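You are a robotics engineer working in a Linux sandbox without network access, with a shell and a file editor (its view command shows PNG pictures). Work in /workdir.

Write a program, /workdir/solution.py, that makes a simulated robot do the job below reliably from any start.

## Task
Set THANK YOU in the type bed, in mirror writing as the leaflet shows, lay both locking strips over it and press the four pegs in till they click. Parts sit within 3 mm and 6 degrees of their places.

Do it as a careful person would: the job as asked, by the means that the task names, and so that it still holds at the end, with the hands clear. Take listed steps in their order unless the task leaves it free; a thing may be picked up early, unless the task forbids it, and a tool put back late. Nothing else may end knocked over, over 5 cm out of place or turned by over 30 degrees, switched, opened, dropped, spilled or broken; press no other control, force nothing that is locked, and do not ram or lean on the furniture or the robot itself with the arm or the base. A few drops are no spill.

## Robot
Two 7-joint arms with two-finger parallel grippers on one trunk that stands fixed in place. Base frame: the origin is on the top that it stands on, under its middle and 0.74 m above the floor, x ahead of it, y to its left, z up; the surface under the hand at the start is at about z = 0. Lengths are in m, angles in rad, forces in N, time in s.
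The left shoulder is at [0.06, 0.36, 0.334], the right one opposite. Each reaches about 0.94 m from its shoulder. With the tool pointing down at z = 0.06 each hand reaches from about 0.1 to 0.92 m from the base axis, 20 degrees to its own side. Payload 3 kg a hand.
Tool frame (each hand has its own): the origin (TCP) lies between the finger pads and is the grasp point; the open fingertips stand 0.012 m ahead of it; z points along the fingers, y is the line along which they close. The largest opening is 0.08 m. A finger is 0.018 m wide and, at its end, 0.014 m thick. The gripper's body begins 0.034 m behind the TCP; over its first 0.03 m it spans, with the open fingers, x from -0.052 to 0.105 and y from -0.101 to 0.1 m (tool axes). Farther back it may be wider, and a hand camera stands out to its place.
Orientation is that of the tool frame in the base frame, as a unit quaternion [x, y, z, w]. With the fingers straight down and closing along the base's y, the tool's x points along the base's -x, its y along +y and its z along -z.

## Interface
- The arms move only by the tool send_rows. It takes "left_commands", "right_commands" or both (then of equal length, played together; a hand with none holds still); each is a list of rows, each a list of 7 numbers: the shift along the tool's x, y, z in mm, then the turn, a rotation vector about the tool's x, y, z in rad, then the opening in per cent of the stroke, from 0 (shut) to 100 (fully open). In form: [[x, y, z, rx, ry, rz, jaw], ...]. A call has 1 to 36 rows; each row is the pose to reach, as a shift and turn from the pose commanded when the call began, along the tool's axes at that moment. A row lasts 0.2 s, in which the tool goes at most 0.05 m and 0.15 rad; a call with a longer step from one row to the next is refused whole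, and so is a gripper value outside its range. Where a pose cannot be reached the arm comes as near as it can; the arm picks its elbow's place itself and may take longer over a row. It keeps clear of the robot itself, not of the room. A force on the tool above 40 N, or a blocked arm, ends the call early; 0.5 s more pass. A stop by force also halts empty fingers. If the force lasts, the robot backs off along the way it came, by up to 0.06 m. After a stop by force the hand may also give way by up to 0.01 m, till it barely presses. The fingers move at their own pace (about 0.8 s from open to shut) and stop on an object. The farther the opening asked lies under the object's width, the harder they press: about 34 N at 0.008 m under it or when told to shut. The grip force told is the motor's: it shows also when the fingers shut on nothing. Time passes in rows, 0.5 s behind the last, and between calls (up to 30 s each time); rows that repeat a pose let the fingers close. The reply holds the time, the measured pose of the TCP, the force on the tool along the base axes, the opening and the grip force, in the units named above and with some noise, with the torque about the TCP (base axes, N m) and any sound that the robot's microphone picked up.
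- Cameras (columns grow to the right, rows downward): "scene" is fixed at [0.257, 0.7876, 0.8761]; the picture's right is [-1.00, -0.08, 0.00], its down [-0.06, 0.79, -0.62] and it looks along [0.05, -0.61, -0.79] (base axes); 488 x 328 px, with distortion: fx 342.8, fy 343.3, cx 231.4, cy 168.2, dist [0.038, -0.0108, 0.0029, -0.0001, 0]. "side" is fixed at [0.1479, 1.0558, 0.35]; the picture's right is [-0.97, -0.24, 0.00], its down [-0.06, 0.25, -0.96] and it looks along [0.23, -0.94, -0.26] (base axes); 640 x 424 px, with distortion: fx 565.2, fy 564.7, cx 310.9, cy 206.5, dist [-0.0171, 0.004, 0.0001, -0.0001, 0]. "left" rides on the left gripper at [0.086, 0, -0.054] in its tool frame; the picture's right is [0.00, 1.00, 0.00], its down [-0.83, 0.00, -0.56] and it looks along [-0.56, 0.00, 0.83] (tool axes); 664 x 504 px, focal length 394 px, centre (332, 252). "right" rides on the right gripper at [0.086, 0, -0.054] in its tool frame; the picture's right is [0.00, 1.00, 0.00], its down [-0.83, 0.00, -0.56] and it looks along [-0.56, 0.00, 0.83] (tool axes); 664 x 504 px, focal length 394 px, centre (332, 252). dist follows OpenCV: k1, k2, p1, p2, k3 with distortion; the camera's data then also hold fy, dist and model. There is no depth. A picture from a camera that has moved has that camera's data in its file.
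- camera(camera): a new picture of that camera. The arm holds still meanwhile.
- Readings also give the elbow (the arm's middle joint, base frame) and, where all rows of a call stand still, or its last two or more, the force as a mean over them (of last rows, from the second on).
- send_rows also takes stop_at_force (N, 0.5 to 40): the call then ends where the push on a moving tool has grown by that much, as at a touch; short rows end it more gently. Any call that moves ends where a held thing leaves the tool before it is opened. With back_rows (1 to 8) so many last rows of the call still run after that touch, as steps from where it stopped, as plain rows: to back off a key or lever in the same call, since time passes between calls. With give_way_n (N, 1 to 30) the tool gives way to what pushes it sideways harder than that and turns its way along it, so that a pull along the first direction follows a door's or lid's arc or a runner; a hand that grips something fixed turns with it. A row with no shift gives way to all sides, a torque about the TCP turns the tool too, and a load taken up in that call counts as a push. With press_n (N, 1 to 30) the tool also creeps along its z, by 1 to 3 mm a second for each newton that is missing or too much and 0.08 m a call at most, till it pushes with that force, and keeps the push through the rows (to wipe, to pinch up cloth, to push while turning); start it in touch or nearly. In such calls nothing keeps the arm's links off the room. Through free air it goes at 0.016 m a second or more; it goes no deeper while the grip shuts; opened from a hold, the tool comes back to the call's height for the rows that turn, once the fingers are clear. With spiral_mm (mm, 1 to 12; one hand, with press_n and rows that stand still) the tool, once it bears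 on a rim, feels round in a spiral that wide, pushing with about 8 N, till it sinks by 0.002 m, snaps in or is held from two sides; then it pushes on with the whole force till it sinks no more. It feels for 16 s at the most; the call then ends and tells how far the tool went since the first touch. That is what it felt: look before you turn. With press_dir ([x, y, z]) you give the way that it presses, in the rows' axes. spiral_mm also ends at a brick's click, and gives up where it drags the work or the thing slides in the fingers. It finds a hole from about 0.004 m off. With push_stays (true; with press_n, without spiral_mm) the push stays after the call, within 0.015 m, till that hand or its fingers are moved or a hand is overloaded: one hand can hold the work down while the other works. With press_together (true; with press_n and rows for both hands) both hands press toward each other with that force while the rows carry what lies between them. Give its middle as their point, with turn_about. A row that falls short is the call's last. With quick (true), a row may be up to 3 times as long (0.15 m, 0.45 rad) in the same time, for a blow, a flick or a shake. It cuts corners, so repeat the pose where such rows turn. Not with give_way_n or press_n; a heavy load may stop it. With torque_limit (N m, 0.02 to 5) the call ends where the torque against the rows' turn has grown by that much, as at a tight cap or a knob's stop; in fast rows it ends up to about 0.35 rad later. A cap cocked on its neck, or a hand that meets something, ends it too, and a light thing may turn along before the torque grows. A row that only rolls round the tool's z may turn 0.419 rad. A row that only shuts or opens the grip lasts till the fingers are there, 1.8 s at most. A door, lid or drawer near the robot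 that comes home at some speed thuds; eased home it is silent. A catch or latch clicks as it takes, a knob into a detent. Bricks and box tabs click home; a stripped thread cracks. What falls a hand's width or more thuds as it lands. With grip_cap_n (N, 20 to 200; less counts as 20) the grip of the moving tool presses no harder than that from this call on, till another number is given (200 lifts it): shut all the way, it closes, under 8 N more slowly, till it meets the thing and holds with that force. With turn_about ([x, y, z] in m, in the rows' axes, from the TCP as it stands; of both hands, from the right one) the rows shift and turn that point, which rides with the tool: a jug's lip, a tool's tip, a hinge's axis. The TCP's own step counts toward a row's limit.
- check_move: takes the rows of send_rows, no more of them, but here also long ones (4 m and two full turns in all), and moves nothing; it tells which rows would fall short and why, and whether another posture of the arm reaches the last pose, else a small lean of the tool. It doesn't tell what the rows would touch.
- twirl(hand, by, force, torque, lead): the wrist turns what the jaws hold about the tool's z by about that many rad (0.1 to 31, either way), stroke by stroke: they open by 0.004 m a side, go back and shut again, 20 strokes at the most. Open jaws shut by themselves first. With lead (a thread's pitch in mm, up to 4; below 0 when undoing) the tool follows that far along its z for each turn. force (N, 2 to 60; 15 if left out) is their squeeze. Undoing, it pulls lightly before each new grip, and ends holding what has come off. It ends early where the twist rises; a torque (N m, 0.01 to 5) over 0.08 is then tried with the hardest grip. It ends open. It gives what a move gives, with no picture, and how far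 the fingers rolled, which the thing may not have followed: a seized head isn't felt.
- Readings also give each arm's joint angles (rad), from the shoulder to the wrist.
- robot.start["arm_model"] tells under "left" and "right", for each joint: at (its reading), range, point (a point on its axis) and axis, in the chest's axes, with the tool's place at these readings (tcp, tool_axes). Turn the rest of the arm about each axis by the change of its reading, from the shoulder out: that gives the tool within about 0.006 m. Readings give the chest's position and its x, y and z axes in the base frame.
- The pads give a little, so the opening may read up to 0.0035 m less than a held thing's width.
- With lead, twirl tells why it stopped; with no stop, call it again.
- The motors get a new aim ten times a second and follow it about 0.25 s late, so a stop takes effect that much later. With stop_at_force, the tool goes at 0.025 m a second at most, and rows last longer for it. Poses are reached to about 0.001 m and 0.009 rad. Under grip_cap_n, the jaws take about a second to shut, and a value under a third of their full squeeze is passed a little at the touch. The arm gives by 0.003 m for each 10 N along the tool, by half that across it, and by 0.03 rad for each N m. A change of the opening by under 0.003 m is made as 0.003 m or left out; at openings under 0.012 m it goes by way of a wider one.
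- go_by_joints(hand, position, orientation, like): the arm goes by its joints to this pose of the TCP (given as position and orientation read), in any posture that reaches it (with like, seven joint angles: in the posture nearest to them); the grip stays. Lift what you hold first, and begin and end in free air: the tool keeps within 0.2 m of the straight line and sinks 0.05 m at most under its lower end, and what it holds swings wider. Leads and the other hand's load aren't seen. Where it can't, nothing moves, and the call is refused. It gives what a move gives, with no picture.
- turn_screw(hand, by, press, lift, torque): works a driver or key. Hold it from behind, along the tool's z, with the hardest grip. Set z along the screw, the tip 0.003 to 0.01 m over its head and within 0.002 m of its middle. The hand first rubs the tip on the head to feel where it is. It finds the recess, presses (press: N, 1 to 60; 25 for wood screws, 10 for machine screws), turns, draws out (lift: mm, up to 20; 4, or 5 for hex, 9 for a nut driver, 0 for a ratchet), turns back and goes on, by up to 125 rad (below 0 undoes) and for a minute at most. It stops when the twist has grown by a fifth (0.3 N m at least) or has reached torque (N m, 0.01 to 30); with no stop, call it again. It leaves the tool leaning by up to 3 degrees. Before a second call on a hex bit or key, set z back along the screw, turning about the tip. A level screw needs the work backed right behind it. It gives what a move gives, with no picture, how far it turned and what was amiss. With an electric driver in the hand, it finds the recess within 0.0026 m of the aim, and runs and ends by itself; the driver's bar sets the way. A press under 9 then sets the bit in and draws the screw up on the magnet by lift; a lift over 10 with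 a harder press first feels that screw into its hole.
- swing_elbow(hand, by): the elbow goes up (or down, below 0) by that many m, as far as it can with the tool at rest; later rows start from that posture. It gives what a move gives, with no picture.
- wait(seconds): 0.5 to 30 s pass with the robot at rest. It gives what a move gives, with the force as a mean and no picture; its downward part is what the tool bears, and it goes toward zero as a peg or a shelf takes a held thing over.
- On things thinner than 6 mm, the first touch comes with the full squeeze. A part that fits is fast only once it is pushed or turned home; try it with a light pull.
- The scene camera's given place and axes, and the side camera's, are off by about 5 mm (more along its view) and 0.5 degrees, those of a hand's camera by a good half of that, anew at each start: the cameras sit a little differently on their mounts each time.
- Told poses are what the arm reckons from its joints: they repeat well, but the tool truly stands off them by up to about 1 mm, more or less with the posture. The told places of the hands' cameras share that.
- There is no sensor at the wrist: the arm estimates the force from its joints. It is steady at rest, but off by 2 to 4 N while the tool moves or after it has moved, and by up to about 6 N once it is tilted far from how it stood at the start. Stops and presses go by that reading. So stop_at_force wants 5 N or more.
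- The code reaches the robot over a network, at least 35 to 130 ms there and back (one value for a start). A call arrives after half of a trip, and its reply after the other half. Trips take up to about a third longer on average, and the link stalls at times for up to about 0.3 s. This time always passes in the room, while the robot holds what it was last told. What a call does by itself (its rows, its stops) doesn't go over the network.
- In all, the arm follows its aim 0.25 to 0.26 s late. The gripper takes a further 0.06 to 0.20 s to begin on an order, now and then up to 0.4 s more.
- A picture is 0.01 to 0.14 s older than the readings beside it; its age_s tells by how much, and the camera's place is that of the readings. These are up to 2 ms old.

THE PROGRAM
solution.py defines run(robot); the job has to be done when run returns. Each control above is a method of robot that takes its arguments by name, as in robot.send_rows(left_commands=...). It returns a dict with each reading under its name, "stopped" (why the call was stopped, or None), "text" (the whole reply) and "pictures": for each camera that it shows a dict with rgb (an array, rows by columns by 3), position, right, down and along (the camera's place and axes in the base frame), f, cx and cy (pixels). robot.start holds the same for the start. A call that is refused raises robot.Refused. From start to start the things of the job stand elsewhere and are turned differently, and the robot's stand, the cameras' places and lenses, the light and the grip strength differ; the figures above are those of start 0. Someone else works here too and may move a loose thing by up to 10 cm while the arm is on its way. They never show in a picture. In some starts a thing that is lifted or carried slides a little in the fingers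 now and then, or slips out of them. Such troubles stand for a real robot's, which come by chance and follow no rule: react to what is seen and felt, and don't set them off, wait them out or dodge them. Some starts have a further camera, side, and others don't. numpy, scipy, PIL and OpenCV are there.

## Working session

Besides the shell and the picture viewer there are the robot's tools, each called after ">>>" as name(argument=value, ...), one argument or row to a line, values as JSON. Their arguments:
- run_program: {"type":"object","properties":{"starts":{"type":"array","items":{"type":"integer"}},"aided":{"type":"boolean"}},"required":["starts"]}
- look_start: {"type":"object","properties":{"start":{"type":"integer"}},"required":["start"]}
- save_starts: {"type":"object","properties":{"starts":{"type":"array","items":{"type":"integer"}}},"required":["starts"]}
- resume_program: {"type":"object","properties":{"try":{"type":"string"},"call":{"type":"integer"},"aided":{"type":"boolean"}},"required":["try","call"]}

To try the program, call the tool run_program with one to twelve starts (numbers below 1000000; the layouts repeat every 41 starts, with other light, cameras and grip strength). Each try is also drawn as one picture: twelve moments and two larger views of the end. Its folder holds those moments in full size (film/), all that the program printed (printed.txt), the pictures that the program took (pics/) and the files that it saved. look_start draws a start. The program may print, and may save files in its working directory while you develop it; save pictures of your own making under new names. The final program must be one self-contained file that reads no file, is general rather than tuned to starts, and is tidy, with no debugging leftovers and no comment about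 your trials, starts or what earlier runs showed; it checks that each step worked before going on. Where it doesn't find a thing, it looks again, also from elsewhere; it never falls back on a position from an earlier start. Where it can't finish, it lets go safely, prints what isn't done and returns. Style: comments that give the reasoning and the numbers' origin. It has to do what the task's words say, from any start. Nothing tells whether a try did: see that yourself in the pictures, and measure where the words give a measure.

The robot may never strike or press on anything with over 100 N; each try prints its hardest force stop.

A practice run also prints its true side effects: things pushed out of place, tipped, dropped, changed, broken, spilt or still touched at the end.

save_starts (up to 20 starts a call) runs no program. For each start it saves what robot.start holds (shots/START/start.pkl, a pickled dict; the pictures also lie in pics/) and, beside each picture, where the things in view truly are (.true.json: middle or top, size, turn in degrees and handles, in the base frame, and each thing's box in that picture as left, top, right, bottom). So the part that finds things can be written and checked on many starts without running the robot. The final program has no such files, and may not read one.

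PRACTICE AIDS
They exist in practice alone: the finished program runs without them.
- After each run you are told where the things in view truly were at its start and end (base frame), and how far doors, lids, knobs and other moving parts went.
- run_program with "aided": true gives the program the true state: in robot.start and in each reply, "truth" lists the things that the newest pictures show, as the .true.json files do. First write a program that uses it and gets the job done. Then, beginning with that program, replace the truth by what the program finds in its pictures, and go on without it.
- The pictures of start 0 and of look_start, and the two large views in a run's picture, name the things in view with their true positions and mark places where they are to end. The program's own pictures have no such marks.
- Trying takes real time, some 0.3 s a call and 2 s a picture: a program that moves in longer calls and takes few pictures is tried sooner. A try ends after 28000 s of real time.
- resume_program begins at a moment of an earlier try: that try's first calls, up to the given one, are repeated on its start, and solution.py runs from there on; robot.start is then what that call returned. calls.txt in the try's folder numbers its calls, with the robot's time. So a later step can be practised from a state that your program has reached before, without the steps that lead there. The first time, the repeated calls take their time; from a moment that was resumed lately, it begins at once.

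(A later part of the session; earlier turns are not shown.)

```bash
cd /workdir; cat src/p3_vision.py
```

```text
# ---------------------------------------------------------------- what the things look like

def hues(rgb):
    """Log ratios red/green and green/blue: they hardly change with light and shade.
    The added 12 keeps the grain of dark pixels down."""
    logs = np.log(rgb + 12)
    return logs[..., 0] - logs[..., 1], logs[..., 1] - logs[..., 2]


# How much of each colour a pair of hues has. Wood lies between (0.1, 0.15) and (0.5, 0.6),
# letters near (1.1, 0.15), pink (0.55, -0.1), green (-0.9, 0.1), brass (0.4, 1.2), grey (0, 0).
COLOURS = {"red": (1, -0.75), "pink": (1, -1.4), "green": (-1, 0), "brass": (0, 1),
           "wood": (0.7, 0.7), "grey": (-0.7, -0.7)}


def colour(rgb, name):
    if name == "dark":
        return -np.log(rgb.mean(-1) + 12)
    (first, second), weights = hues(rgb), COLOURS[name]
    return weights[0] * first + weights[1] * second


def coloured(rgb, name):
    """The pixels that have a part's colour."""
    amount = colour(rgb, name)
    if name == "brass":   # warm light takes the wood close to brass, so compare with the wood
        mask = amount > np.median(amount[amount > min(0.15, amount.mean())]) + 0.25
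    elif name == "pink":
        mask = (amount > 0.25) & (hues(rgb)[1] < 0.08)
    else:
        mask = amount > {"red": 0.27, "green": 0.35}[name]
    return cv2.morphologyEx(mask.astype(np.uint8), cv2.MORPH_CLOSE, np.ones((3, 3))) > 0


# A shape is a union of convex pieces (arrays of corners) that stands out by one colour.
Shape = namedtuple("Shape", "colour pieces")


def corners_of(box):
    return apply(box.pose, list(itertools.product(*np.outer(box.half + box.pad, (-1, 1)))))


def arc(angles, middle, height):
    return [(np.cos(a), middle + height * np.sin(a)) for a in np.radians(angles)]


# Middle lines of the mirrored letters, in half widths and half heights. E and L are spares.
LETTER_HALF, STROKE_RADIUS = np.array([6.7 * MM, 8.7 * MM]), 1.55 * MM
STROKES = {
    "T": [[(-1, 1), (1, 1)], [(0, 1), (0, -1)]],
    "H": [[(-1, -1), (-1, 1)], [(1, -1), (1, 1)], [(-1, 0), (1, 0)]],
    "A": [[(-1, -1), (0, 1), (1, -1)], [(-0.7, -0.42), (0.7, -0.42)]],
    "N": [[(-1, 1), (-1, -1), (1, 1), (1, -1)]],
    "K": [[(1, -1), (1, 1)], [(1, -0.15), (-0.9, 1)], [(0.3, 0.2), (-1, -1)]],
    "Y": [[(-1, 1), (0, 0), (1, 1)], [(0, 0), (0, -1)]],
    "O": [arc(range(0, 361, 30), 0, 1)],
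    "U": [[(-1, 1), *arc(range(180, 361, 30), -0.3, 0.7), (1, 1)]],
    "E": [[(-0.85, 1), (1, 1), (1, -1), (-0.85, -1)], [(1, 0), (-0.47, 0)]],
    "L": [[(0.9, 1), (0.9, -1), (-0.8, -1)]],
}
HALF_TURN_ALIKE = ("H", "N", "O", "long", "short")


def letter_shape(letter):
    return Shape("red", [np.vstack([disc(STROKE_RADIUS, (BODY[2], BLOCK_TOP), *LETTER_HALF * end, 12)
                                    for end in ends])
                         for line in STROKES[letter] for ends in zip(line, line[1:])])


def strip_shape(row):
    """Two rails, a bar between each two windows, and two end plates with round corners.
    Only the top face: the walls are too dark to show their colour."""
    heights, end, corner = [STRIP_THICK], STRIP_LENGTH[row] / 2, 4 * MM
    middles, rail = [x for x, _ in pocket_places(row)], (STRIP_WIDTH - WINDOW[1]) / 2
    pieces = [slab((PITCH - WINDOW[0], STRIP_WIDTH - MM), heights, x + PITCH / 2)
              for x in middles[:-1]]
    for sign in (-1, 1):
        pieces.append(slab((2 * middles[-1] + PITCH, rail), heights, 0,
                           sign * (STRIP_WIDTH - rail) / 2))
        pieces.append(np.vstack(
            [slab((0, STRIP_WIDTH), heights, sign * (middles[-1] + WINDOW[0] / 2))]
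            + [disc(corner, heights, sign * (end - corner), y * (STRIP_WIDTH / 2 - corner), 12)
               for y in (-1, 1)]))
    return Shape("green" if row == "long" else "pink", pieces)


BEVEL = 1.3 * MM
SHAPES = {name: letter_shape(name) for name in STROKES} | {row: strip_shape(row) for row in ROW_Y}
SHAPES["peg"] = Shape("brass", [
    np.vstack([disc(HEAD_RADIUS, (0, PEG_HALF - BEVEL)), disc(HEAD_RADIUS - BEVEL, [PEG_HALF])]),
    np.vstack([disc(SHANK_RADIUS, (MM, BEVEL - PEG_HALF)),
               disc(SHANK_RADIUS - BEVEL, [-PEG_HALF])])])
BLOCK_WOOD = Shape("wood", [   # the foot has a 2 mm chamfer that leads it into its pocket
    np.vstack([slab(FOOT, (2 * MM, FOOT[2])), slab(np.array(FOOT) - 4 * MM, [0])]),
    np.vstack([slab(BODY, (MM, BODY[2] - BEVEL)), slab(np.array(BODY) - 2 * BEVEL, [BODY[2]])])])
BED_SHAPES = [Shape("dark", [slab(POCKET_SIZE, [BED_TOP], *place[:2, 3])
                             for place in LETTER_PLACE.values()]),
              Shape("brass", [disc(SOCKET_RADII[1], (BED_TOP, SOCKET_TOP), *place[:2, 3])
                              for place in PEG_PLACES])]
LEAFLET_SHAPE = Shape("grey", [apply(turn("x", -LEAFLET_LEAN),
                                     slab((LEAFLET_WIDTH, 0), (0.002, 0.3)))])


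# ---------------------------------------------------------------- pictures

class View:
    """A picture from a hand's camera."""

    def __init__(self, picture, arm):
        self.rgb = cv2.GaussianBlur(picture["rgb"].astype(np.float32), (0, 0), 0.7)
        self.arm, self.tool, self.fingers = arm, arm.pose, arm.fingers()
        self.focal = picture["f"]
        self.centre = np.array([picture["cx"], picture["cy"]]) - 0.5   # as an array index
        self.told = shift(*picture["position"])
        axes = np.array([picture["right"], picture["down"], picture["along"]]).T
        self.told[:3, :3] = Rotation.from_matrix(axes).as_matrix()

    @property
    def pose(self):
        return self.told @ self.arm.mount

    def pixels(self, local):
        """Where points given in the camera's frame appear."""
        return self.focal * local[..., :2] / np.maximum(local[..., 2:], 1e-3) + self.centre

    def project(self, points):
        return self.pixels(apply(inverse(self.pose), points))

    def ground(self, pixels, height):
        """The points at this height that these pixels show; far off, above the horizon."""
        pose, offsets = self.pose, (np.atleast_2d(pixels) - self.centre) / self.focal
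        rays = np.c_[offsets, np.ones(len(offsets))] @ pose[:3, :3].T
        return pose[:3, 3] + rays * (height - pose[2, 3]) / np.minimum(rays[:, 2:], -0.05)

    def distance(self, point):
        return np.linalg.norm(point - self.pose[:3, 3])

    def sample(self, image, pixels):
        return cv2.remap(image, pixels.astype(np.float32), None, cv2.INTER_LINEAR,
                         borderMode=cv2.BORDER_REPLICATE)

    def paint(self, pieces, grow=0):
        """A mask of convex pieces given in the base frame."""
        mask = np.zeros(self.rgb.shape[:2], np.uint8)
        for piece in pieces:
            hull = cv2.convexHull(np.clip(self.project(piece), -1e4, 1e4).astype(np.float32))
            cv2.fillConvexPoly(mask, np.round(hull * 16).astype(np.int32), 1, shift=4)
        return cv2.dilate(mask, np.ones((2 * grow + 1,) * 2, np.uint8)) > 0

    @cached_property
    def hidden(self):
        """The fingers and the picture's rim."""
        mask = self.paint(self.fingers, grow=5)
        mask[:4] = mask[-4:] = mask[:, :4] = mask[:, -4:] = True
        return mask

    def clear(self, pixels, hidden=None):
        """Which of these pixels are in the picture and not covered."""
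        hidden = self.hidden if hidden is None else hidden
        index = np.clip(np.round(pixels), 0, np.array(hidden.shape[::-1]) - 1).astype(int)
        return ~hidden[index[..., 1], index[..., 0]]

    def blobs(self, mask, height, areas):
        """Patches of the mask whose area, if they lie at this height, is in the given range:
        their pixels and the points that those show."""
        count, labels, stats, middles = cv2.connectedComponentsWithStats(
            (mask & ~self.hidden).astype(np.uint8))
        for label in np.flatnonzero(stats[1:, cv2.CC_STAT_AREA] >= 8) + 1:
            distance = self.distance(self.ground(middles[label], height)[0])
            # A pixel near the picture's rim takes in a smaller angle.
            pixel_area = self.focal / np.linalg.norm([*middles[label] - self.centre, self.focal]) ** 3
            if areas[0] < stats[label, cv2.CC_STAT_AREA] * pixel_area * distance ** 2 < areas[1]:
                left, top, width, rows = stats[label, :4]
                pixels = np.argwhere(labels[top:top + rows, left:left + width] == label)
                pixels = pixels[:, ::-1] + [left, top]
                yield pixels, self.ground(pixels, height)


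# ---------------------------------------------------------------- fitting outlines

def outline(view, pieces, pose):
    """Points of a shape that lie on its outline in the picture, and the outward directions
    there. The pose is the shape's in the camera's frame."""
    points, normals, owners, sides = [], [], [], []
    for number, piece in enumerate(pieces):
        local = apply(pose, piece)
        if local[:, 2].min() < 0.02:
            continue
        pixels = view.pixels(local)
        ring = cv2.convexHull(pixels.astype(np.float32), returnPoints=False)[:, 0]
        following = np.roll(ring, -1)
        runs = pixels[following] - pixels[ring]
        lengths = np.linalg.norm(runs, axis=1) + 1e-9
        outward = runs[:, ::-1] * [1, -1] / lengths[:, None]
        ends = np.cumsum(lengths)
        marks = np.arange(0.5, ends[-1], np.clip(ends[-1] / 40, 2, 7))
        side = np.searchsorted(ends, marks)
        share = 1 - (ends[side] - marks) / lengths[side]
        points.append(piece[ring[side]] + share[:, None] * (piece[following] - piece[ring])[side])
        normals.append(outward[side])
        owners.append(np.full(len(side), number))
        sides.append((number, outward, (outward * pixels[ring]).sum(1)))
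    if not points:
        return np.zeros((0, 3)), np.zeros((0, 2))
    points, normals, owners = np.vstack(points), np.vstack(normals), np.concatenate(owners)
    beside = view.pixels(apply(pose, points)) + 1.5 * normals
    keep = np.ones(len(points), bool)
    for number, outward, levels in sides:
        keep &= (owners == number) | ((beside @ outward.T - levels).max(1) > 0)
    return points[keep], normals[keep]


def find_edges(view, shape, pose, reach, hidden):
    """Look across the outline, up to `reach` pixels each way, for where the colour ends.
    Returns the points, their directions, the edges' pixels and whether each was found."""
    points, normals = outline(view, shape.pieces, pose)
    pixels = view.pixels(apply(pose, points))
    visible = view.clear(pixels, hidden)
    points, normals, pixels = points[visible], normals[visible], pixels[visible]
    if not len(points):
        return points, normals, pixels, np.zeros(0, bool)
    steps = np.arange(-reach - 3, reach + 3.1, 0.5)
    profiles = view.sample(view.rgb, pixels[:, None] + steps[:, None] * normals[:, None])
    drops = -2 * gaussian_filter1d(colour(profiles, shape.colour), 1.6, axis=1, order=1)
    peaks = (drops >= np.roll(drops, 1, 1)) & (drops >= np.roll(drops, -1, 1))
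    best = (drops * peaks * (abs(steps) <= reach) * np.exp(-0.5 * (steps / reach) ** 2)).argmax(1)
    each = np.arange(len(points))
    found = (drops[each, best] > 0.025) & (abs(steps[best]) <= reach)
    # Log colours put a blurred edge too far to the dark side; plain values place it fairly.
    slopes = gaussian_filter1d(profiles, 1.6, axis=1, order=1)
    strength = (slopes * slopes[each, best][:, None]).sum(2)
    best = (strength * (abs(steps - steps[best, None]) <= 1)).argmax(1).clip(1, len(steps) - 2)
    before, at, after = (strength[each, best + k] for k in (-1, 0, 1))
    fraction = (0.5 * (before - after) / np.minimum(before - 2 * at + after, -1e-9)).clip(-1, 1)
    return points, normals, pixels + (steps[best] + 0.5 * fraction)[:, None] * normals, found


# agreement: the share of the visible outline that lies on an edge; seen: its length in points.
Fit = namedtuple("Fit", "pose agreement seen")


def adjust(views, shapes, placing, spread, reach, covering=()):
    """Least squares for the numbers that placing(numbers, view) turns into the thing's pose in
    the camera's frame. They start at 0 and are expected within `spread`. The search narrows
    from `reach` (m) down to 2 pixels. Returns the numbers, the agreement and the points seen."""
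    spread = np.asarray(spread, float)
    free, numbers = np.flatnonzero(spread), np.zeros(len(spread))
    hidden = [view.hidden | view.paint(covering, 3) if len(covering) else view.hidden
              for view in views]
    for share in (1, 0.6, 0.3, 0.15, 0):
        edges = []
        for view, mask in zip(views, hidden):
            pose = placing(numbers, view)
            per_metre = view.focal / np.linalg.norm(pose[:3, 3])
            width = max(2.0, round(share * reach * per_metre))
            parts = zip(*(find_edges(view, shape, pose, width, mask) for shape in shapes))
            edges.append((view, *map(np.concatenate, parts), width, per_metre))
        found = np.concatenate([edge[4] for edge in edges])
        widths, scales = (np.concatenate([np.full(len(edge[4]), edge[k]) for edge in edges])
                          for k in (5, 6))
        if found.sum() < 8:
            return numbers, 0.0, len(found)

        def misses(numbers):
            return np.concatenate([
                ((view.pixels(apply(placing(numbers, view), points)) - pixels) * normals).sum(1)
                for view, points, normals, pixels, *_ in edges])

        miss = misses(numbers)
        slopes = np.array([(misses(numbers + 1e-5 * np.eye(len(spread))[k]) - miss) / 1e-5
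                           for k in free]).T
        step = np.zeros(len(free))
        for _ in range(5):
            # Neighbouring points err alike, so each counts as if it were off by 1.5 pixels.
            weights = found / (1 + ((miss + slopes @ step) / (0.3 * widths)) ** 2) / 1.5 ** 2
            step = -np.linalg.solve(slopes.T * weights @ slopes + np.diag(spread[free] ** -2.0),
                                    slopes.T * weights @ miss + numbers[free] / spread[free] ** 2)
        numbers[free] += step
    close = abs(misses(numbers)) < np.maximum(1.0, 0.35 * MM * scales)
    return numbers, (found & close).mean(), len(found)


ON_TABLE = (0.01, 0.01, 0, 0, 0, 0.3)


def fit(views, shapes, pose, spread=ON_TABLE, reach=3 * MM, axes=None, covering=()):
    """Refine a pose. Its shifts and turns count along the given axes, or the base's."""
    frame = np.eye(4) if axes is None else axes.copy()
    frame[:3, 3] = pose[:3, 3]
    rest = inverse(frame) @ pose
    cameras = {view: inverse(view.pose) @ frame for view in views}
    twist, agreement, seen = adjust(
        views, shapes, lambda twist, view: cameras[view] @ from_twist(twist) @ rest,
        spread, reach, covering)
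    return Fit(frame @ from_twist(twist) @ rest, agreement, seen)


def best_fit(fits):
    return max(fits, key=lambda fit: fit.agreement, default=Fit(None, 0.0, 0))


def fit_bed_near(view, bed):
    """The rows of pockets have many false fits, so several starts are tried."""
< truncated lines 306-323 >
...kets = np.array([place[:3, 3] for place in PEG_PLACES])
    sightings = [(view, view.project(apply(fit_bed_near(view, bed).pose, sockets)))
                 for view in views]
    rough = least_squares(misses, np.zeros(12), x_scale=spread, loss="soft_l1").x
    fine, agreement, seen = adjust(views, BED_SHAPES, lambda more, view: placing(rough + more, view),
                                   spread, 3 * MM)
    arm.mount = arm.mount @ from_twist((rough + fine)[:6])
    return Fit(bed @ from_twist((rough + fine)[6:]), agreement, seen)


# ---------------------------------------------------------------- finding things

def rectangle(points):
    """Pose (x along the long side) and size of the smallest rectangle round these points."""
    (x, y), size, angle = cv2.minAreaRect((points[:, :2] / MM).astype(np.float32))
    return flat(x * MM, y * MM, (angle + 90 * (size[1] > size[0])) * DEG), np.sort(size)[::-1] * MM


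def find_bed(view):
    """A grey patch of the bed's size that has its pockets and sockets."""
    grey = (colour(view.rgb, "wood") < 0.1) & (colour(view.rgb, "green") < 0.35)
    grey &= view.rgb.mean(2) < 190
    grey = cv2.morphologyEx(grey.astype(np.uint8), cv2.MORPH_OPEN, np.ones((3, 3))) > 0
    fits = []
    for _, points in view.blobs(grey, BED_TOP, (0.008, 0.045)):
        pose, size = rectangle(points)
        if (abs(size - BED_SIZE) < 0.045).all():
            fits += [fit_bed_near(view, pose @ turn("z", half)) for half in (0, np.pi)]
    return best_fit(fit for fit in fits if fit.seen > 200)


def find_leaflet(views, bed):
    """The leaflet stands beyond the bed and faces it: search for pale paper on wood."""
    along = np.linspace(-0.195, 0.195, 14)
    rim = [(x, 0, 0.009, x, -0.012, 0) for x in along]
    rim += [(s * 0.203, 0, z, s * 0.225, 0, z) for s in (-1, 1) for z in (0.02, 0.04, 0.06)]
    lean = turn("x", -LEAFLET_LEAN)
    pairs = np.stack([apply(lean, np.array(rim)[:, :3]), np.array(rim)[:, 3:]], axis=1)
    pairs[len(along):, 1] = apply(lean, pairs[len(along):, 1])
    poses = np.array([bed @ flat(x, y, yaw * DEG) for x in np.arange(-0.25, 0.251, 0.01)
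                      for y in np.arange(0.14, 0.4, 0.006) for yaw in range(-12, 13, 2)])
    points = np.einsum("nij,pj->npi", poses[:, :3, :3], pairs.reshape(-1, 3)) + poses[:, None, :3, 3]
    scores = np.zeros(len(poses))
    for view in views:
        pixels = view.project(points)
        wood = view.sample(colour(view.rgb, "wood").clip(0.1, 0.3), pixels).reshape(len(poses), -1, 2)
        visible = view.clear(pixels).reshape(len(poses), -1, 2).all(2)
        scores += ((wood[..., 1] - wood[..., 0]) * visible).sum(1)
    return fit(views, [LEAFLET_SHAPE], poses[scores.argmax()], reach=8 * MM)


def find_rack(views):
    """Four dark holes in wood, 40 mm apart, in a row."""
    for view in views:
        light = view.rgb.mean(2)
        around = cv2.medianBlur(view.rgb.astype(np.uint8), 31).astype(np.float32)
        dark = (light < 0.5 * around.mean(2)) & (colour(around, "wood") > 0.15)
        holes = np.array([points.mean(0)[:2] for _, points
                          in view.blobs(dark, RACK_SIZE[2], (20 * MM ** 2, 110 * MM ** 2))])
        for a, b in itertools.combinations(holes, 2):
            if (abs(np.linalg.norm(b - a) - 120 * MM) < 4 * MM
                    and cdist([a + (b - a) / 3, b + (a - b) / 3], holes).min(1).max() < 3 * MM):
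                return flat(*(a + b) / 2, np.arctan2(*(b - a)[::-1]))
    return None


PATCH = np.stack(np.meshgrid(*[np.arange(-16, 16.1, 0.8) * MM] * 2), axis=-1)


def unit_rows(rows):
    rows = rows - rows.mean(-1, keepdims=True)
    return rows / (np.linalg.norm(rows, axis=-1, keepdims=True) + 1e-9)


@cache
def letter_templates():
    """Each letter at every 6 degrees on PATCH, centred on its ink: letters, the blocks' poses
    on the patch, and the pictures as unit rows."""
    letters, poses, rows, grid = [], [], [], PATCH.reshape(-1, 2)
    for letter, lines in STROKES.items():
        ink = np.vstack([np.linspace(a, b, 24) for line in lines for a, b in zip(line, line[1:])])
        ink = ink * LETTER_HALF
        middle = grid[cdist(grid, ink).min(1) < STROKE_RADIUS].mean(0)
        for yaw in np.arange(0, 360, 6) * DEG:
            pose = turn("z", yaw) @ shift(*-middle)
            inked = ink @ pose[:2, :2].T + pose[:2, 3]
            letters.append(letter)
            poses.append(pose)
            rows.append((0.5 + (STROKE_RADIUS - cdist(grid, inked).min(1)) / (2 * MM)).clip(0, 1))
    return letters, poses, unit_rows(np.array(rows))


Sighting = namedtuple("Sighting", "name pose agreement distance")


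def sight_blocks(view):
    red = colour(view.rgb, "red")
    letters, poses, templates = letter_templates()
    height = BLOCK_TOP - MM
    for _, points in view.blobs(coloured(view.rgb, "red"), height, (35 * MM ** 2, 330 * MM ** 2)):
        middle = points.mean(0)
        if np.linalg.norm(points - middle, axis=1).max() > 19 * MM:
            continue
        patch = view.project(middle + np.dstack([PATCH, 0 * PATCH[..., 0]]))
        likeness = templates @ unit_rows(view.sample(red.clip(0.05, 0.7), patch).ravel())
        ranked = np.argsort(-likeness)
        rivals = [next(k for k in ranked if letters[k] == letter)
                  for letter in list(dict.fromkeys(letters[k] for k in ranked[:40]))[:2]]
        fits = [(letters[k], fit([view], [SHAPES[letters[k]]], shift(*middle[:2]) @ poses[k],
                                 reach=1.5 * MM), likeness[k])
                for k in rivals if likeness[k] > max(0.55, likeness.max() - 0.08)]
        if fits:
            letter, found, _ = max(fits, key=lambda each: each[1].agreement + each[2])
            yield letter, found


def sight_strips(view):
    for row in ROW_Y:
        mask = coloured(view.rgb, SHAPES[row].colour)
        for _, points in view.blobs(mask, STRIP_THICK, (0.0012, 0.008)):
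            pose, size = rectangle(points)
            missing = STRIP_LENGTH[row] - size[0]
            if -0.018 < missing < 0.45 * STRIP_LENGTH[row] and abs(size[1] - STRIP_WIDTH) < 0.018:
                # One end may be hidden or out of the picture.
                yield row, best_fit(fit([view], [SHAPES[row]], pose @ shift(x), reach=4 * MM)
                                    for x in (0, -missing / 2, missing / 2))


def sight_pegs(view):
    """A peg lies on its head's rim with its axis level, or stands on its head."""
    mask = coloured(view.rgb, "brass")
    # The peg's outline has its middle 3.5 mm inside the head.
    rests = [turn("z", yaw) @ turn("y", np.pi / 2) @ shift(z=-3.5 * MM)
             for yaw in np.arange(0, 360, 15) * DEG] + [shift(z=3 * MM) @ turn("x", np.pi)]
    for pixels, points in view.blobs(mask, HEAD_RADIUS, (90 * MM ** 2, 520 * MM ** 2)):
        poses = [shift(*points.mean(0)) @ rest for rest in rests]

        def overlap(pose):
            hulls = [cv2.convexHull(view.project(apply(pose, piece)).astype(np.float32))
                     for piece in SHAPES["peg"].pieces]
            corner = pixels.min(0) - 20
            drawn = np.zeros((np.ptp(pixels, axis=0) + 41)[::-1], np.uint8)
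            for hull in hulls:
                cv2.fillConvexPoly(drawn, np.round(hull - corner).astype(np.int32), 1)
            shared = drawn[tuple((pixels - corner).T[::-1])].sum()
            return shared / (drawn.sum() + len(pixels) - shared)

        yield "peg", best_fit(fit([view], [SHAPES["peg"]], pose, reach=2.5 * MM)
                              for pose in sorted(poses, key=overlap)[-2:])


def in_plain_view(view, name, pose):
    """A part that is cut off may pass for another. Half of a strip is enough, though."""
    points = apply(pose, np.vstack(SHAPES[name].pieces))
    return view.clear(view.project(points)).mean() > (0.45 if name in ROW_Y else 0.97)


def sight_parts(view, table):
    """The loose parts that a picture shows resting on the table. Prints on the leaflet and the
    wall are told by the line of sight, and so is what is in the bed."""
    tall, sightings = Obstacles(table.tall_solids()), []
    # True fits agree along over three quarters of the outline, a little less for shiny pegs.
    for finder, least in ((sight_blocks, 0.75), (sight_strips, 0.62), (sight_pegs, 0.6)):
        for name, found in finder(view):
            place = found.pose[:3, 3] + [0, 0, BLOCK_TOP * (name in STROKES)]
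            line = as_spheres(np.linspace(place, view.pose[:3, 3], 80)[2:], -7 * MM)
            over_bed = apply(inverse(table.bed), view.ground(view.project(place), place[2] + 0.012))
            if (found.agreement > least and view.distance(place) < 0.52 and tall.gap(line) > 0
                    and in_plain_view(view, name, found.pose)
                    and (abs(over_bed[0, :2]) > np.array(BED_SIZE) / 2).any()):
                sightings.append(Sighting(name, found.pose, found.agreement, view.distance(place)))
    return sightings


# ---------------------------------------------------------------- finding a fallen part

def stray_colour(view, name, table):
    """Two masks: the part's colour where no known thing accounts for it, and what can't be
    judged because a known thing of a like colour is in the way."""
    like = {"peg": ["peg"], "long": []}.get(name, [*STROKES, "short"])
    pieces = [apply(part.pose, piece) for part in table.parts if part.name in like
              for piece in SHAPES[part.name].pieces]
    pieces.append(corners_of(leaflet_solids(table.leaflet)[0]))
    if name == "peg":
        pieces += [apply(table.bed, piece) for piece in BED_SHAPES[1].pieces]
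    in_front = [piece for piece in pieces if apply(inverse(view.pose), piece)[:, 2].min() > 0.01]
    masked = view.hidden | view.paint(in_front, grow=5)
    return coloured(view.rgb, SHAPES[name].colour) & ~masked, masked


def stray_spots(view, name, table):
    """Pixels at the middles of patches that could be this part, the largest patch first."""
    tall, least = Obstacles(table.tall_solids()), {"peg": 70, "long": 900, "short": 600}.get(name, 8)
    patches = view.blobs(stray_colour(view, name, table)[0], 0.02, (least * MM ** 2, 0.008))
    return [pixels.mean(0) for pixels, points in sorted(patches, key=lambda each: -len(each[0]))
            if view.distance(points.mean(0)) < 0.6
            and tall.gap(as_spheres(np.linspace(points.mean(0), view.pose[:3, 3], 60))) > 0]


def search_pose(views, name, spot, table):
    """The pose of a part that may lie any way up and on anything, from pictures taken all round
    it. The first picture has it at the pixel `spot`."""
    random, shape = np.random.default_rng(0), SHAPES[name]
    sizes = np.array([np.linalg.norm(np.ptp(piece, axis=0)) for piece in shape.pieces])
    chosen = random.choice(len(sizes), 120, p=sizes / sizes.sum())
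    cloud = np.array([random.dirichlet((1, 1)) @ random.choice(shape.pieces[k], 2) for k in chosen])
    span = np.linalg.norm(cloud - cloud.mean(0), axis=1).max()
    masks = [stray_colour(view, name, table) for view in views]

    def near(view, mask, point, radius):
        pixels = np.argwhere(mask)[:, ::-1]
        reach = radius * view.focal / view.distance(point)
        return pixels[np.linalg.norm(pixels - view.project(point), axis=1) < reach]

    # Its height is where the other pictures have most of the colour.
    middle = max((views[0].ground(spot, height)[0] for height in np.arange(0, 0.08, 0.003)),
                 key=lambda point: sum(len(near(view, mask, point, 0.8 * span))
                                       for view, (mask, _) in zip(views, masks)))
    evidence = []
    for view, (mask, masked) in zip(views, masks):
        pixels = near(view, mask, middle, 1.7 * span)
        to_colour = cv2.distanceTransform((~mask).astype(np.uint8), cv2.DIST_L2, 3)
        evidence.append((view, to_colour * ~masked, len(pixels),
                         random.choice(pixels, 30) if len(pixels) else pixels))
    solid_points = Part(name, None).points()

    def misfit(poses):
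        """How far the shape is from the colour and the colour from the shape, in m."""
        points = cloud @ poses[:, :3, :3].transpose(0, 2, 1) + poses[:, None, :3, 3]
        lowest = (poses[:, 2, :3] @ solid_points.T).min(1) + poses[:, 2, 3]
        total = np.maximum(-3 * MM - lowest, 0)
        for view, to_colour, count, samples in evidence:
            scale, pixels = view.distance(middle) / view.focal, view.project(points)
            shown = np.ones(pixels.shape[:2], bool)
            if name in STROKES:   # seen from behind, the body hides most of its letter
                eye = ((view.pose[:3, 3] - poses[:, None, :3, 3]) @ poses[:, :3, :3])
                share = (cloud[:, 2] - BODY[2]) / np.maximum(cloud[:, 2] - eye[..., 2], 1e-6)
                crossing = cloud[:, :2] + share[..., None] * (eye[..., :2] - cloud[:, :2])
                shown = (abs(crossing) > np.array(BODY[:2]) / 2 - BEVEL / 2).any(-1)
            limit = span / 3
            total += (np.minimum(view.sample(to_colour, pixels) * scale, limit) * shown).mean(1)
            if count:
                pixels = np.where(shown[..., None], pixels, 1e4).astype(np.float32)
                squares = ((pixels ** 2).sum(2)[..., None] - 2 * pixels @ samples.T.astype(np.float32)
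                           ).min(1) + (samples ** 2).sum(1)
                total += (np.minimum(np.sqrt(abs(squares)) * scale, limit).mean(1)
                          * min(1.0, count * scale ** 2 / (0.8 * span ** 2)))
        return total

    def placed(turns, middles):
        poses = np.tile(np.eye(4), (len(middles), 1, 1))
        poses[:, :3, :3] = turns.as_matrix()
        poses[:, :3, 3] = middles - turns.apply(cloud.mean(0))
        return poses

    # 4000 attitudes are some 15 degrees apart; the best are then improved by ever smaller jolts.
    poses = placed(Rotation.from_quat(random.normal(size=(4000, 4))), np.tile(middle, (4000, 1)))
    costs = np.concatenate([misfit(some) for some in np.split(poses, 8)])
    results = []
    for pose in poses[np.argsort(costs)[:16]]:
        for jolt in 0.8 ** np.arange(12):
            steps = jolt * random.normal(size=(40, 6)) * (np.arange(40) > 0)[:, None]
            tries = placed(Rotation.from_rotvec(0.2 * steps[:, :3]) * Rotation.from_matrix(pose[:3, :3]),
                           apply(pose, cloud.mean(0)) + span / 5 * steps[:, 3:])
            costs = misfit(tries)
            pose = tries[costs.argmin()]
        results.append((costs.min(), pose))
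    results.sort(key=lambda result: result[0])
    fits = []
    for cost, pose in results:
        facing = [view for view in views if name not in STROKES
                  or pose[:3, 2] @ (view.pose[:3, 3] - middle) > 0.15 * view.distance(middle)]
        if facing and cost < 1.3 * results[0][0]:
            fits.append(fit(facing, [shape], pose, (3 * MM,) * 3 + (0.15,) * 3, 2.5 * MM))
    return best_fit(fits)
```

```bash
cd /workdir; cat src/p4_plan.py
```

```text
# ---------------------------------------------------------------- choosing grasps

# hold: which end the pads take. "top" and "bottom" come along the part's axis, "upper" and
# "lower" from the side; those four leave the other end free for the other hand. "skew" takes
# the part any way round, only to get it out of a corner.
# tool: the tool's pose in the part's frame; square: the same without any slant.
# width: the part's, between the pads; opening: the jaws', on the way in and out.
Grasp = namedtuple("Grasp", "hold tool square width opening")

# The TCP's height on the part's axis, and the part's size there. The pads reach 12 mm ahead and
# 9 mm to the side, so each hold stays 1.5 to 4 mm from the next step in the part or the table.
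HEAD, SHANK = (2 * HEAD_RADIUS,) * 2, (2 * SHANK_RADIUS,) * 2
HOLDS = {
    "block": {"top": (30 * MM, BODY), "upper": (26 * MM, BODY),
              "bottom": (0, FOOT), "lower": (5 * MM, FOOT)},
    "peg": {"top": (14.5 * MM, HEAD), "upper": (10.5 * MM, HEAD),
            "bottom": (-14.5 * MM, SHANK), "lower": (-11 * MM, SHANK)},
    "strip": {"top": (14 * MM, (None, STRIP_WIDTH))},
}
HOLD_PITCH = {"top": 0, "upper": np.pi / 2, "bottom": np.pi, "lower": -np.pi / 2}
OPPOSITE = {"lower": "top", "bottom": "upper"}
# Pitches of the hand in degrees. At -35 its camera, at 60 its back comes down to the table.
PITCHES = (0, 15, -12, 30, -25, 42, -35, 52, 60)


def slanted(hold, square, width, pitch=0, room=11 * MM):
    """A slanted finger's corner reaches lower, so the hand stays back by as much."""
    back = FINGER_TIP * (np.cos(pitch * DEG) - 1) + 9 * MM * abs(np.sin(pitch * DEG))
    return Grasp(hold, square @ shift(z=-back) @ turn("y", pitch * DEG), square, width, width + room)


@cache
def grasps(kind):
    """Square grasps, and slanted ones that keep the hand's body off something tall."""
    yaws = {"block": range(0, 360, 90), "peg": range(0, 360, 10), "strip": (0, 180)}[kind]
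    offsets = (0, -0.03, 0.03, -0.06, 0.06) if kind == "strip" else (0,)
    result = []
    for (hold, (height, size)), yaw, x in itertools.product(HOLDS[kind].items(), yaws, offsets):
        square = tool_pose((x, 0, height), yaw * DEG, HOLD_PITCH[hold])
        width = size[yaw % 180 == 0]
        if hold in ("upper", "lower"):
            square = square @ shift(z=-5 * MM)   # the fingertips end 2 mm above the table
        result += [slanted(hold, square, width, pitch)
                   for pitch in (PITCHES if hold in ("top", "upper") else [0])]
        if (kind, hold) == ("peg", "lower"):     # so shallow that the hand clears set letters
            result.append(slanted(hold, square @ shift(z=-3.6 * MM), width))
    if kind == "strip":   # by a bar between two windows, with the hand along the strip
        result += [slanted("skew", tool_pose((x, 0, 14 * MM), yaw * DEG), PITCH - WINDOW[0], 0, 7 * MM)
                   for x in (-PITCH / 2, PITCH / 2) for yaw in (-90, 90)]
    return result


def skew_grasps(part):
    """Grasps from any side round whatever of the part stands highest."""
    points = apply(part.pose, part.points())
    top = points[:, 2].max()
    points = points[points[:, 2] > top - 18 * MM]
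    for yaw in np.arange(0, 360, 15) * DEG:
        local = points @ turn("z", yaw)[:3, :3]
        middle = turn("z", yaw)[:2, :2] @ (local.min(0) + local.max(0))[:2] / 2
        square = inverse(part.pose) @ tool_pose((*middle, max(top - 7 * MM, 14 * MM)), yaw)
        if np.ptp(local[:, 1]) < 0.06:
            yield from (slanted("skew", square, np.ptp(local[:, 1]), pitch) for pitch in PITCHES)


def lean(tool):
    """The angle by which the fingers are off straight down."""
    return np.arccos(np.clip(-tool[2, 2], -1, 1))


def slant(grasp):
    return np.arccos(np.clip(grasp.tool[:3, 2] @ grasp.square[:3, 2], -1, 1))


def hover(tool, height=0.052):
    """Back along the fingers, and up as far as it takes for them to clear all blocks."""
    return shift(z=height * (1 + tool[2, 2])) @ tool @ shift(z=-height)


def alike(part, place):
    """The poses in which a part counts as being at its place."""
    turns = 12 if part.kind == "peg" else 2 if part.name in HALF_TURN_ALIKE else 1
    return [place @ turn("z", 2 * np.pi * k / turns) for k in range(turns)]


class Planner:
    """Finds grasps and poses that the arms can reach without touching anything else."""

    def __init__(self, job, part, place):
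        self.arms, self.table, self.part, self.place = job.arms, job.table, part, place
        top = solid(np.eye(4), (4.0, 4.0, -MM), -1.0)
        self.obstacles = Obstacles(self.table.solids(without=[part]) + [top])
        self.stand = Obstacles(self.table.stand)
        self.known = {}

    def fits(self, arm, tool, opening):
        """Whether the arm has 1.5 mm of room at this pose and on the way in."""
        hand = hand_spheres(opening)
        if self.obstacles.gap(moved_spheres(tool, hand)) < 1.5 * MM or arm.has_failed(tool):
            return False
        return all((joints := arm.model.posture(pose)) is not None
                   and arm.gap(self.obstacles, hand, pose, joints) > 1.5 * MM
                   for pose in (tool, hover(tool, 0.02), hover(tool)))

    def strain(self, arm, tool):
        """Lower for the poses that an arm takes with ease."""
        bearing, radius, _, twist, *_ = arm.model.polar(tool)
        return 3 * lean(tool) + 0.1 * abs(twist) + 0.1 * abs(bearing) + abs(radius - 0.45)

    def cramped(self, tool):
        """Close to the stand the robot's own guard may have the last word."""
        return self.stand.gap(moved_spheres(tool, HAND_SPHERES)) < 0.02

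    def setting(self, arm, grasp):
        """The place, turned as suits, that this arm can bring the part to in this grasp."""
        # Across their other side, blocks leave no room for the fingers between them.
        if grasp.hold != "top" or slant(grasp) > 0.01 or grasp.width == BODY[0]:
            return None
        places = alike(self.part, self.place)
        if self.part.kind == "peg":   # the fingers best close across the row
            ease = [abs((place @ grasp.tool)[0, 1]) for place in places]
        else:
            ease = [0] * len(places)
        ranked = sorted(range(len(places)), key=lambda k: ease[k] + 0.1 * self.strain(
            arm, arm.bed @ places[k] @ grasp.tool))
        return next((places[k] for k in ranked
                     if self.fits(arm, arm.bed @ places[k] @ grasp.tool, grasp.width + 7 * MM)), None)

    def leads_on(self, arm, grasp):
        """Whether this grasp leads to the place, or to a handover that helps."""
        if (self.part.kind, grasp.hold) == ("peg", "lower"):   # an upright peg can't be put down
            arm, grasp = arm.other, grasps("peg")[0]
        key = arm, id(grasp)
            self.known[key] = grasp.hold in OPPOSITE or self.setting(arm, grasp) is not None

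    def pickings(self, pose, choices, onward=False, most_lean=62 * DEG, spare=0.0):
        """(arm, grasp) that can take a part at this pose, the easiest first."""
        pairs = [(arm, grasp) for grasp in choices for arm in self.arms
                 if lean(pose @ grasp.square) < min(most_lean, 48 * DEG)
                 and lean(pose @ grasp.tool) < most_lean]
        # A strip held off its middle hangs askew.
        pairs.sort(key=lambda pair: self.strain(pair[0], pose @ pair[1].tool)
                   + 5 * abs(pair[1].square[0, 3]) * (self.part.kind == "strip"))
        return ((arm, grasp) for arm, grasp in pairs
                if (not onward or self.leads_on(arm, grasp))
                and self.fits(arm, pose @ grasp.tool, grasp.opening + spare))

    def picking(self):
        """The best (arm, grasp) for the part where it lies."""
        pose, choices = self.part.pose, grasps(self.part.kind)
        square = [grasp for grasp in choices if slant(grasp) < 0.01]
        pair = (next(self.pickings(pose, square, onward=True), None)
                or next(self.pickings(pose, choices), None)
                or next(self.pickings(pose, skew_grasps(self.part)), None))
        if pair is None:
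            raise Unreachable(f"no hand can get at {self.part}")
        return pair

    def resting(self, arm):
        """A free spot for the held part, from which it can be taken on to its place."""
        square = arm.grasp.square
        points = apply(tool_pose((0, 0, 0)) @ inverse(square), self.part.points())
        height = -points[:, 2].min()
        # Round the bed, on the robot's side of the leaflet: there is nothing but parts there.
        front = (inverse(self.table.bed) @ self.table.leaflet)[1, 3] - 0.05
        spots = [(self.table.bed @ shift(x, y))[:2, 3] for x in np.arange(-0.39, 0.4, 0.03)
                 for y in np.arange(front, -0.2, -0.03)]
        spots.sort(key=lambda spot: np.linalg.norm(spot - arm.pose[:2, 3]))
        others = Obstacles(self.table.solids(without=[self.part]))
        choices = [grasp for grasp in grasps(self.part.kind) if slant(grasp) < 0.01]
        for clearance, onward in ((0.03, True), (0.015, True), (0.02, False)):
            for spot in spots:
                if others.gap(as_spheres([(*spot, 0.01)], 0.009 + clearance)) < 0:
                    continue
                for yaw in heading(self.table.bed) + np.arange(8) * np.pi / 4:
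                    pose = tool_pose((*spot, height), yaw) @ inverse(square)
                    tool = pose @ inverse(arm.in_hand)
                    if (others.gap(as_spheres(apply(pose, self.part.points()))) > clearance
                            and not self.cramped(tool) and self.fits(arm, tool, arm.width + 0.02)
                            and (not onward or any(
                                not self.cramped(pose @ grasp.tool)
                                for _, grasp in self.pickings(pose, choices, True, 0.1, 0.01)))):
                        return pose
        raise Setback(f"there is no free spot for {self.part}")

    def meeting(self, giver):
        """The giver's pose and the taker's grasp for a handover. The hands form a V, back to
        back, which leaves their cameras on the outside."""
        taker, hold = giver.other, OPPOSITE[giver.grasp.hold]
        facing = turn("y", np.pi / 2) @ turn("z", np.pi)
        grasp = min((each for each in grasps(self.part.kind) if each.hold == hold),
                    key=lambda each: apart(giver.in_hand @ each.tool, facing)[1] + slant(each))
        bed = Obstacles([solid(self.table.bed, (*BED_SIZE, 1.0))])
        places = [(x, y, z, yaw) for z in (0.11, 0.17, 0.24) for yaw in (0, -20, 20, -40)
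                  for x in (0.42, 0.38, 0.34, 0.46, 0.3, 0.26) for y in (0, -0.07, 0.07, 0.14)]
        # A part that falls here should not fall into the bed.
        places.sort(key=lambda place: bed.gap(as_spheres([place[:3]])) < 0.03)
        hand, obstacles = hand_spheres(0.04), giver.travel_obstacles()
        for *place, yaw in places:
            giving = tool_pose(place, (yaw - 90 * giver.outward) * DEG, -45 * DEG)
            taking = giving @ giver.in_hand @ grasp.tool
            stands = [(arm, tool @ shift(z=-back)) for back in (0, 0.07)
                      for arm, tool in ((giver, giving), (taker, taking))]
            if all(not arm.has_failed(pose) and (joints := arm.model.posture(pose)) is not None
                   and arm.gap(obstacles, hand, pose, joints) > 15 * MM for arm, pose in stands):
                return giving, grasp
        raise Setback("there is no room for the hands to meet")
```

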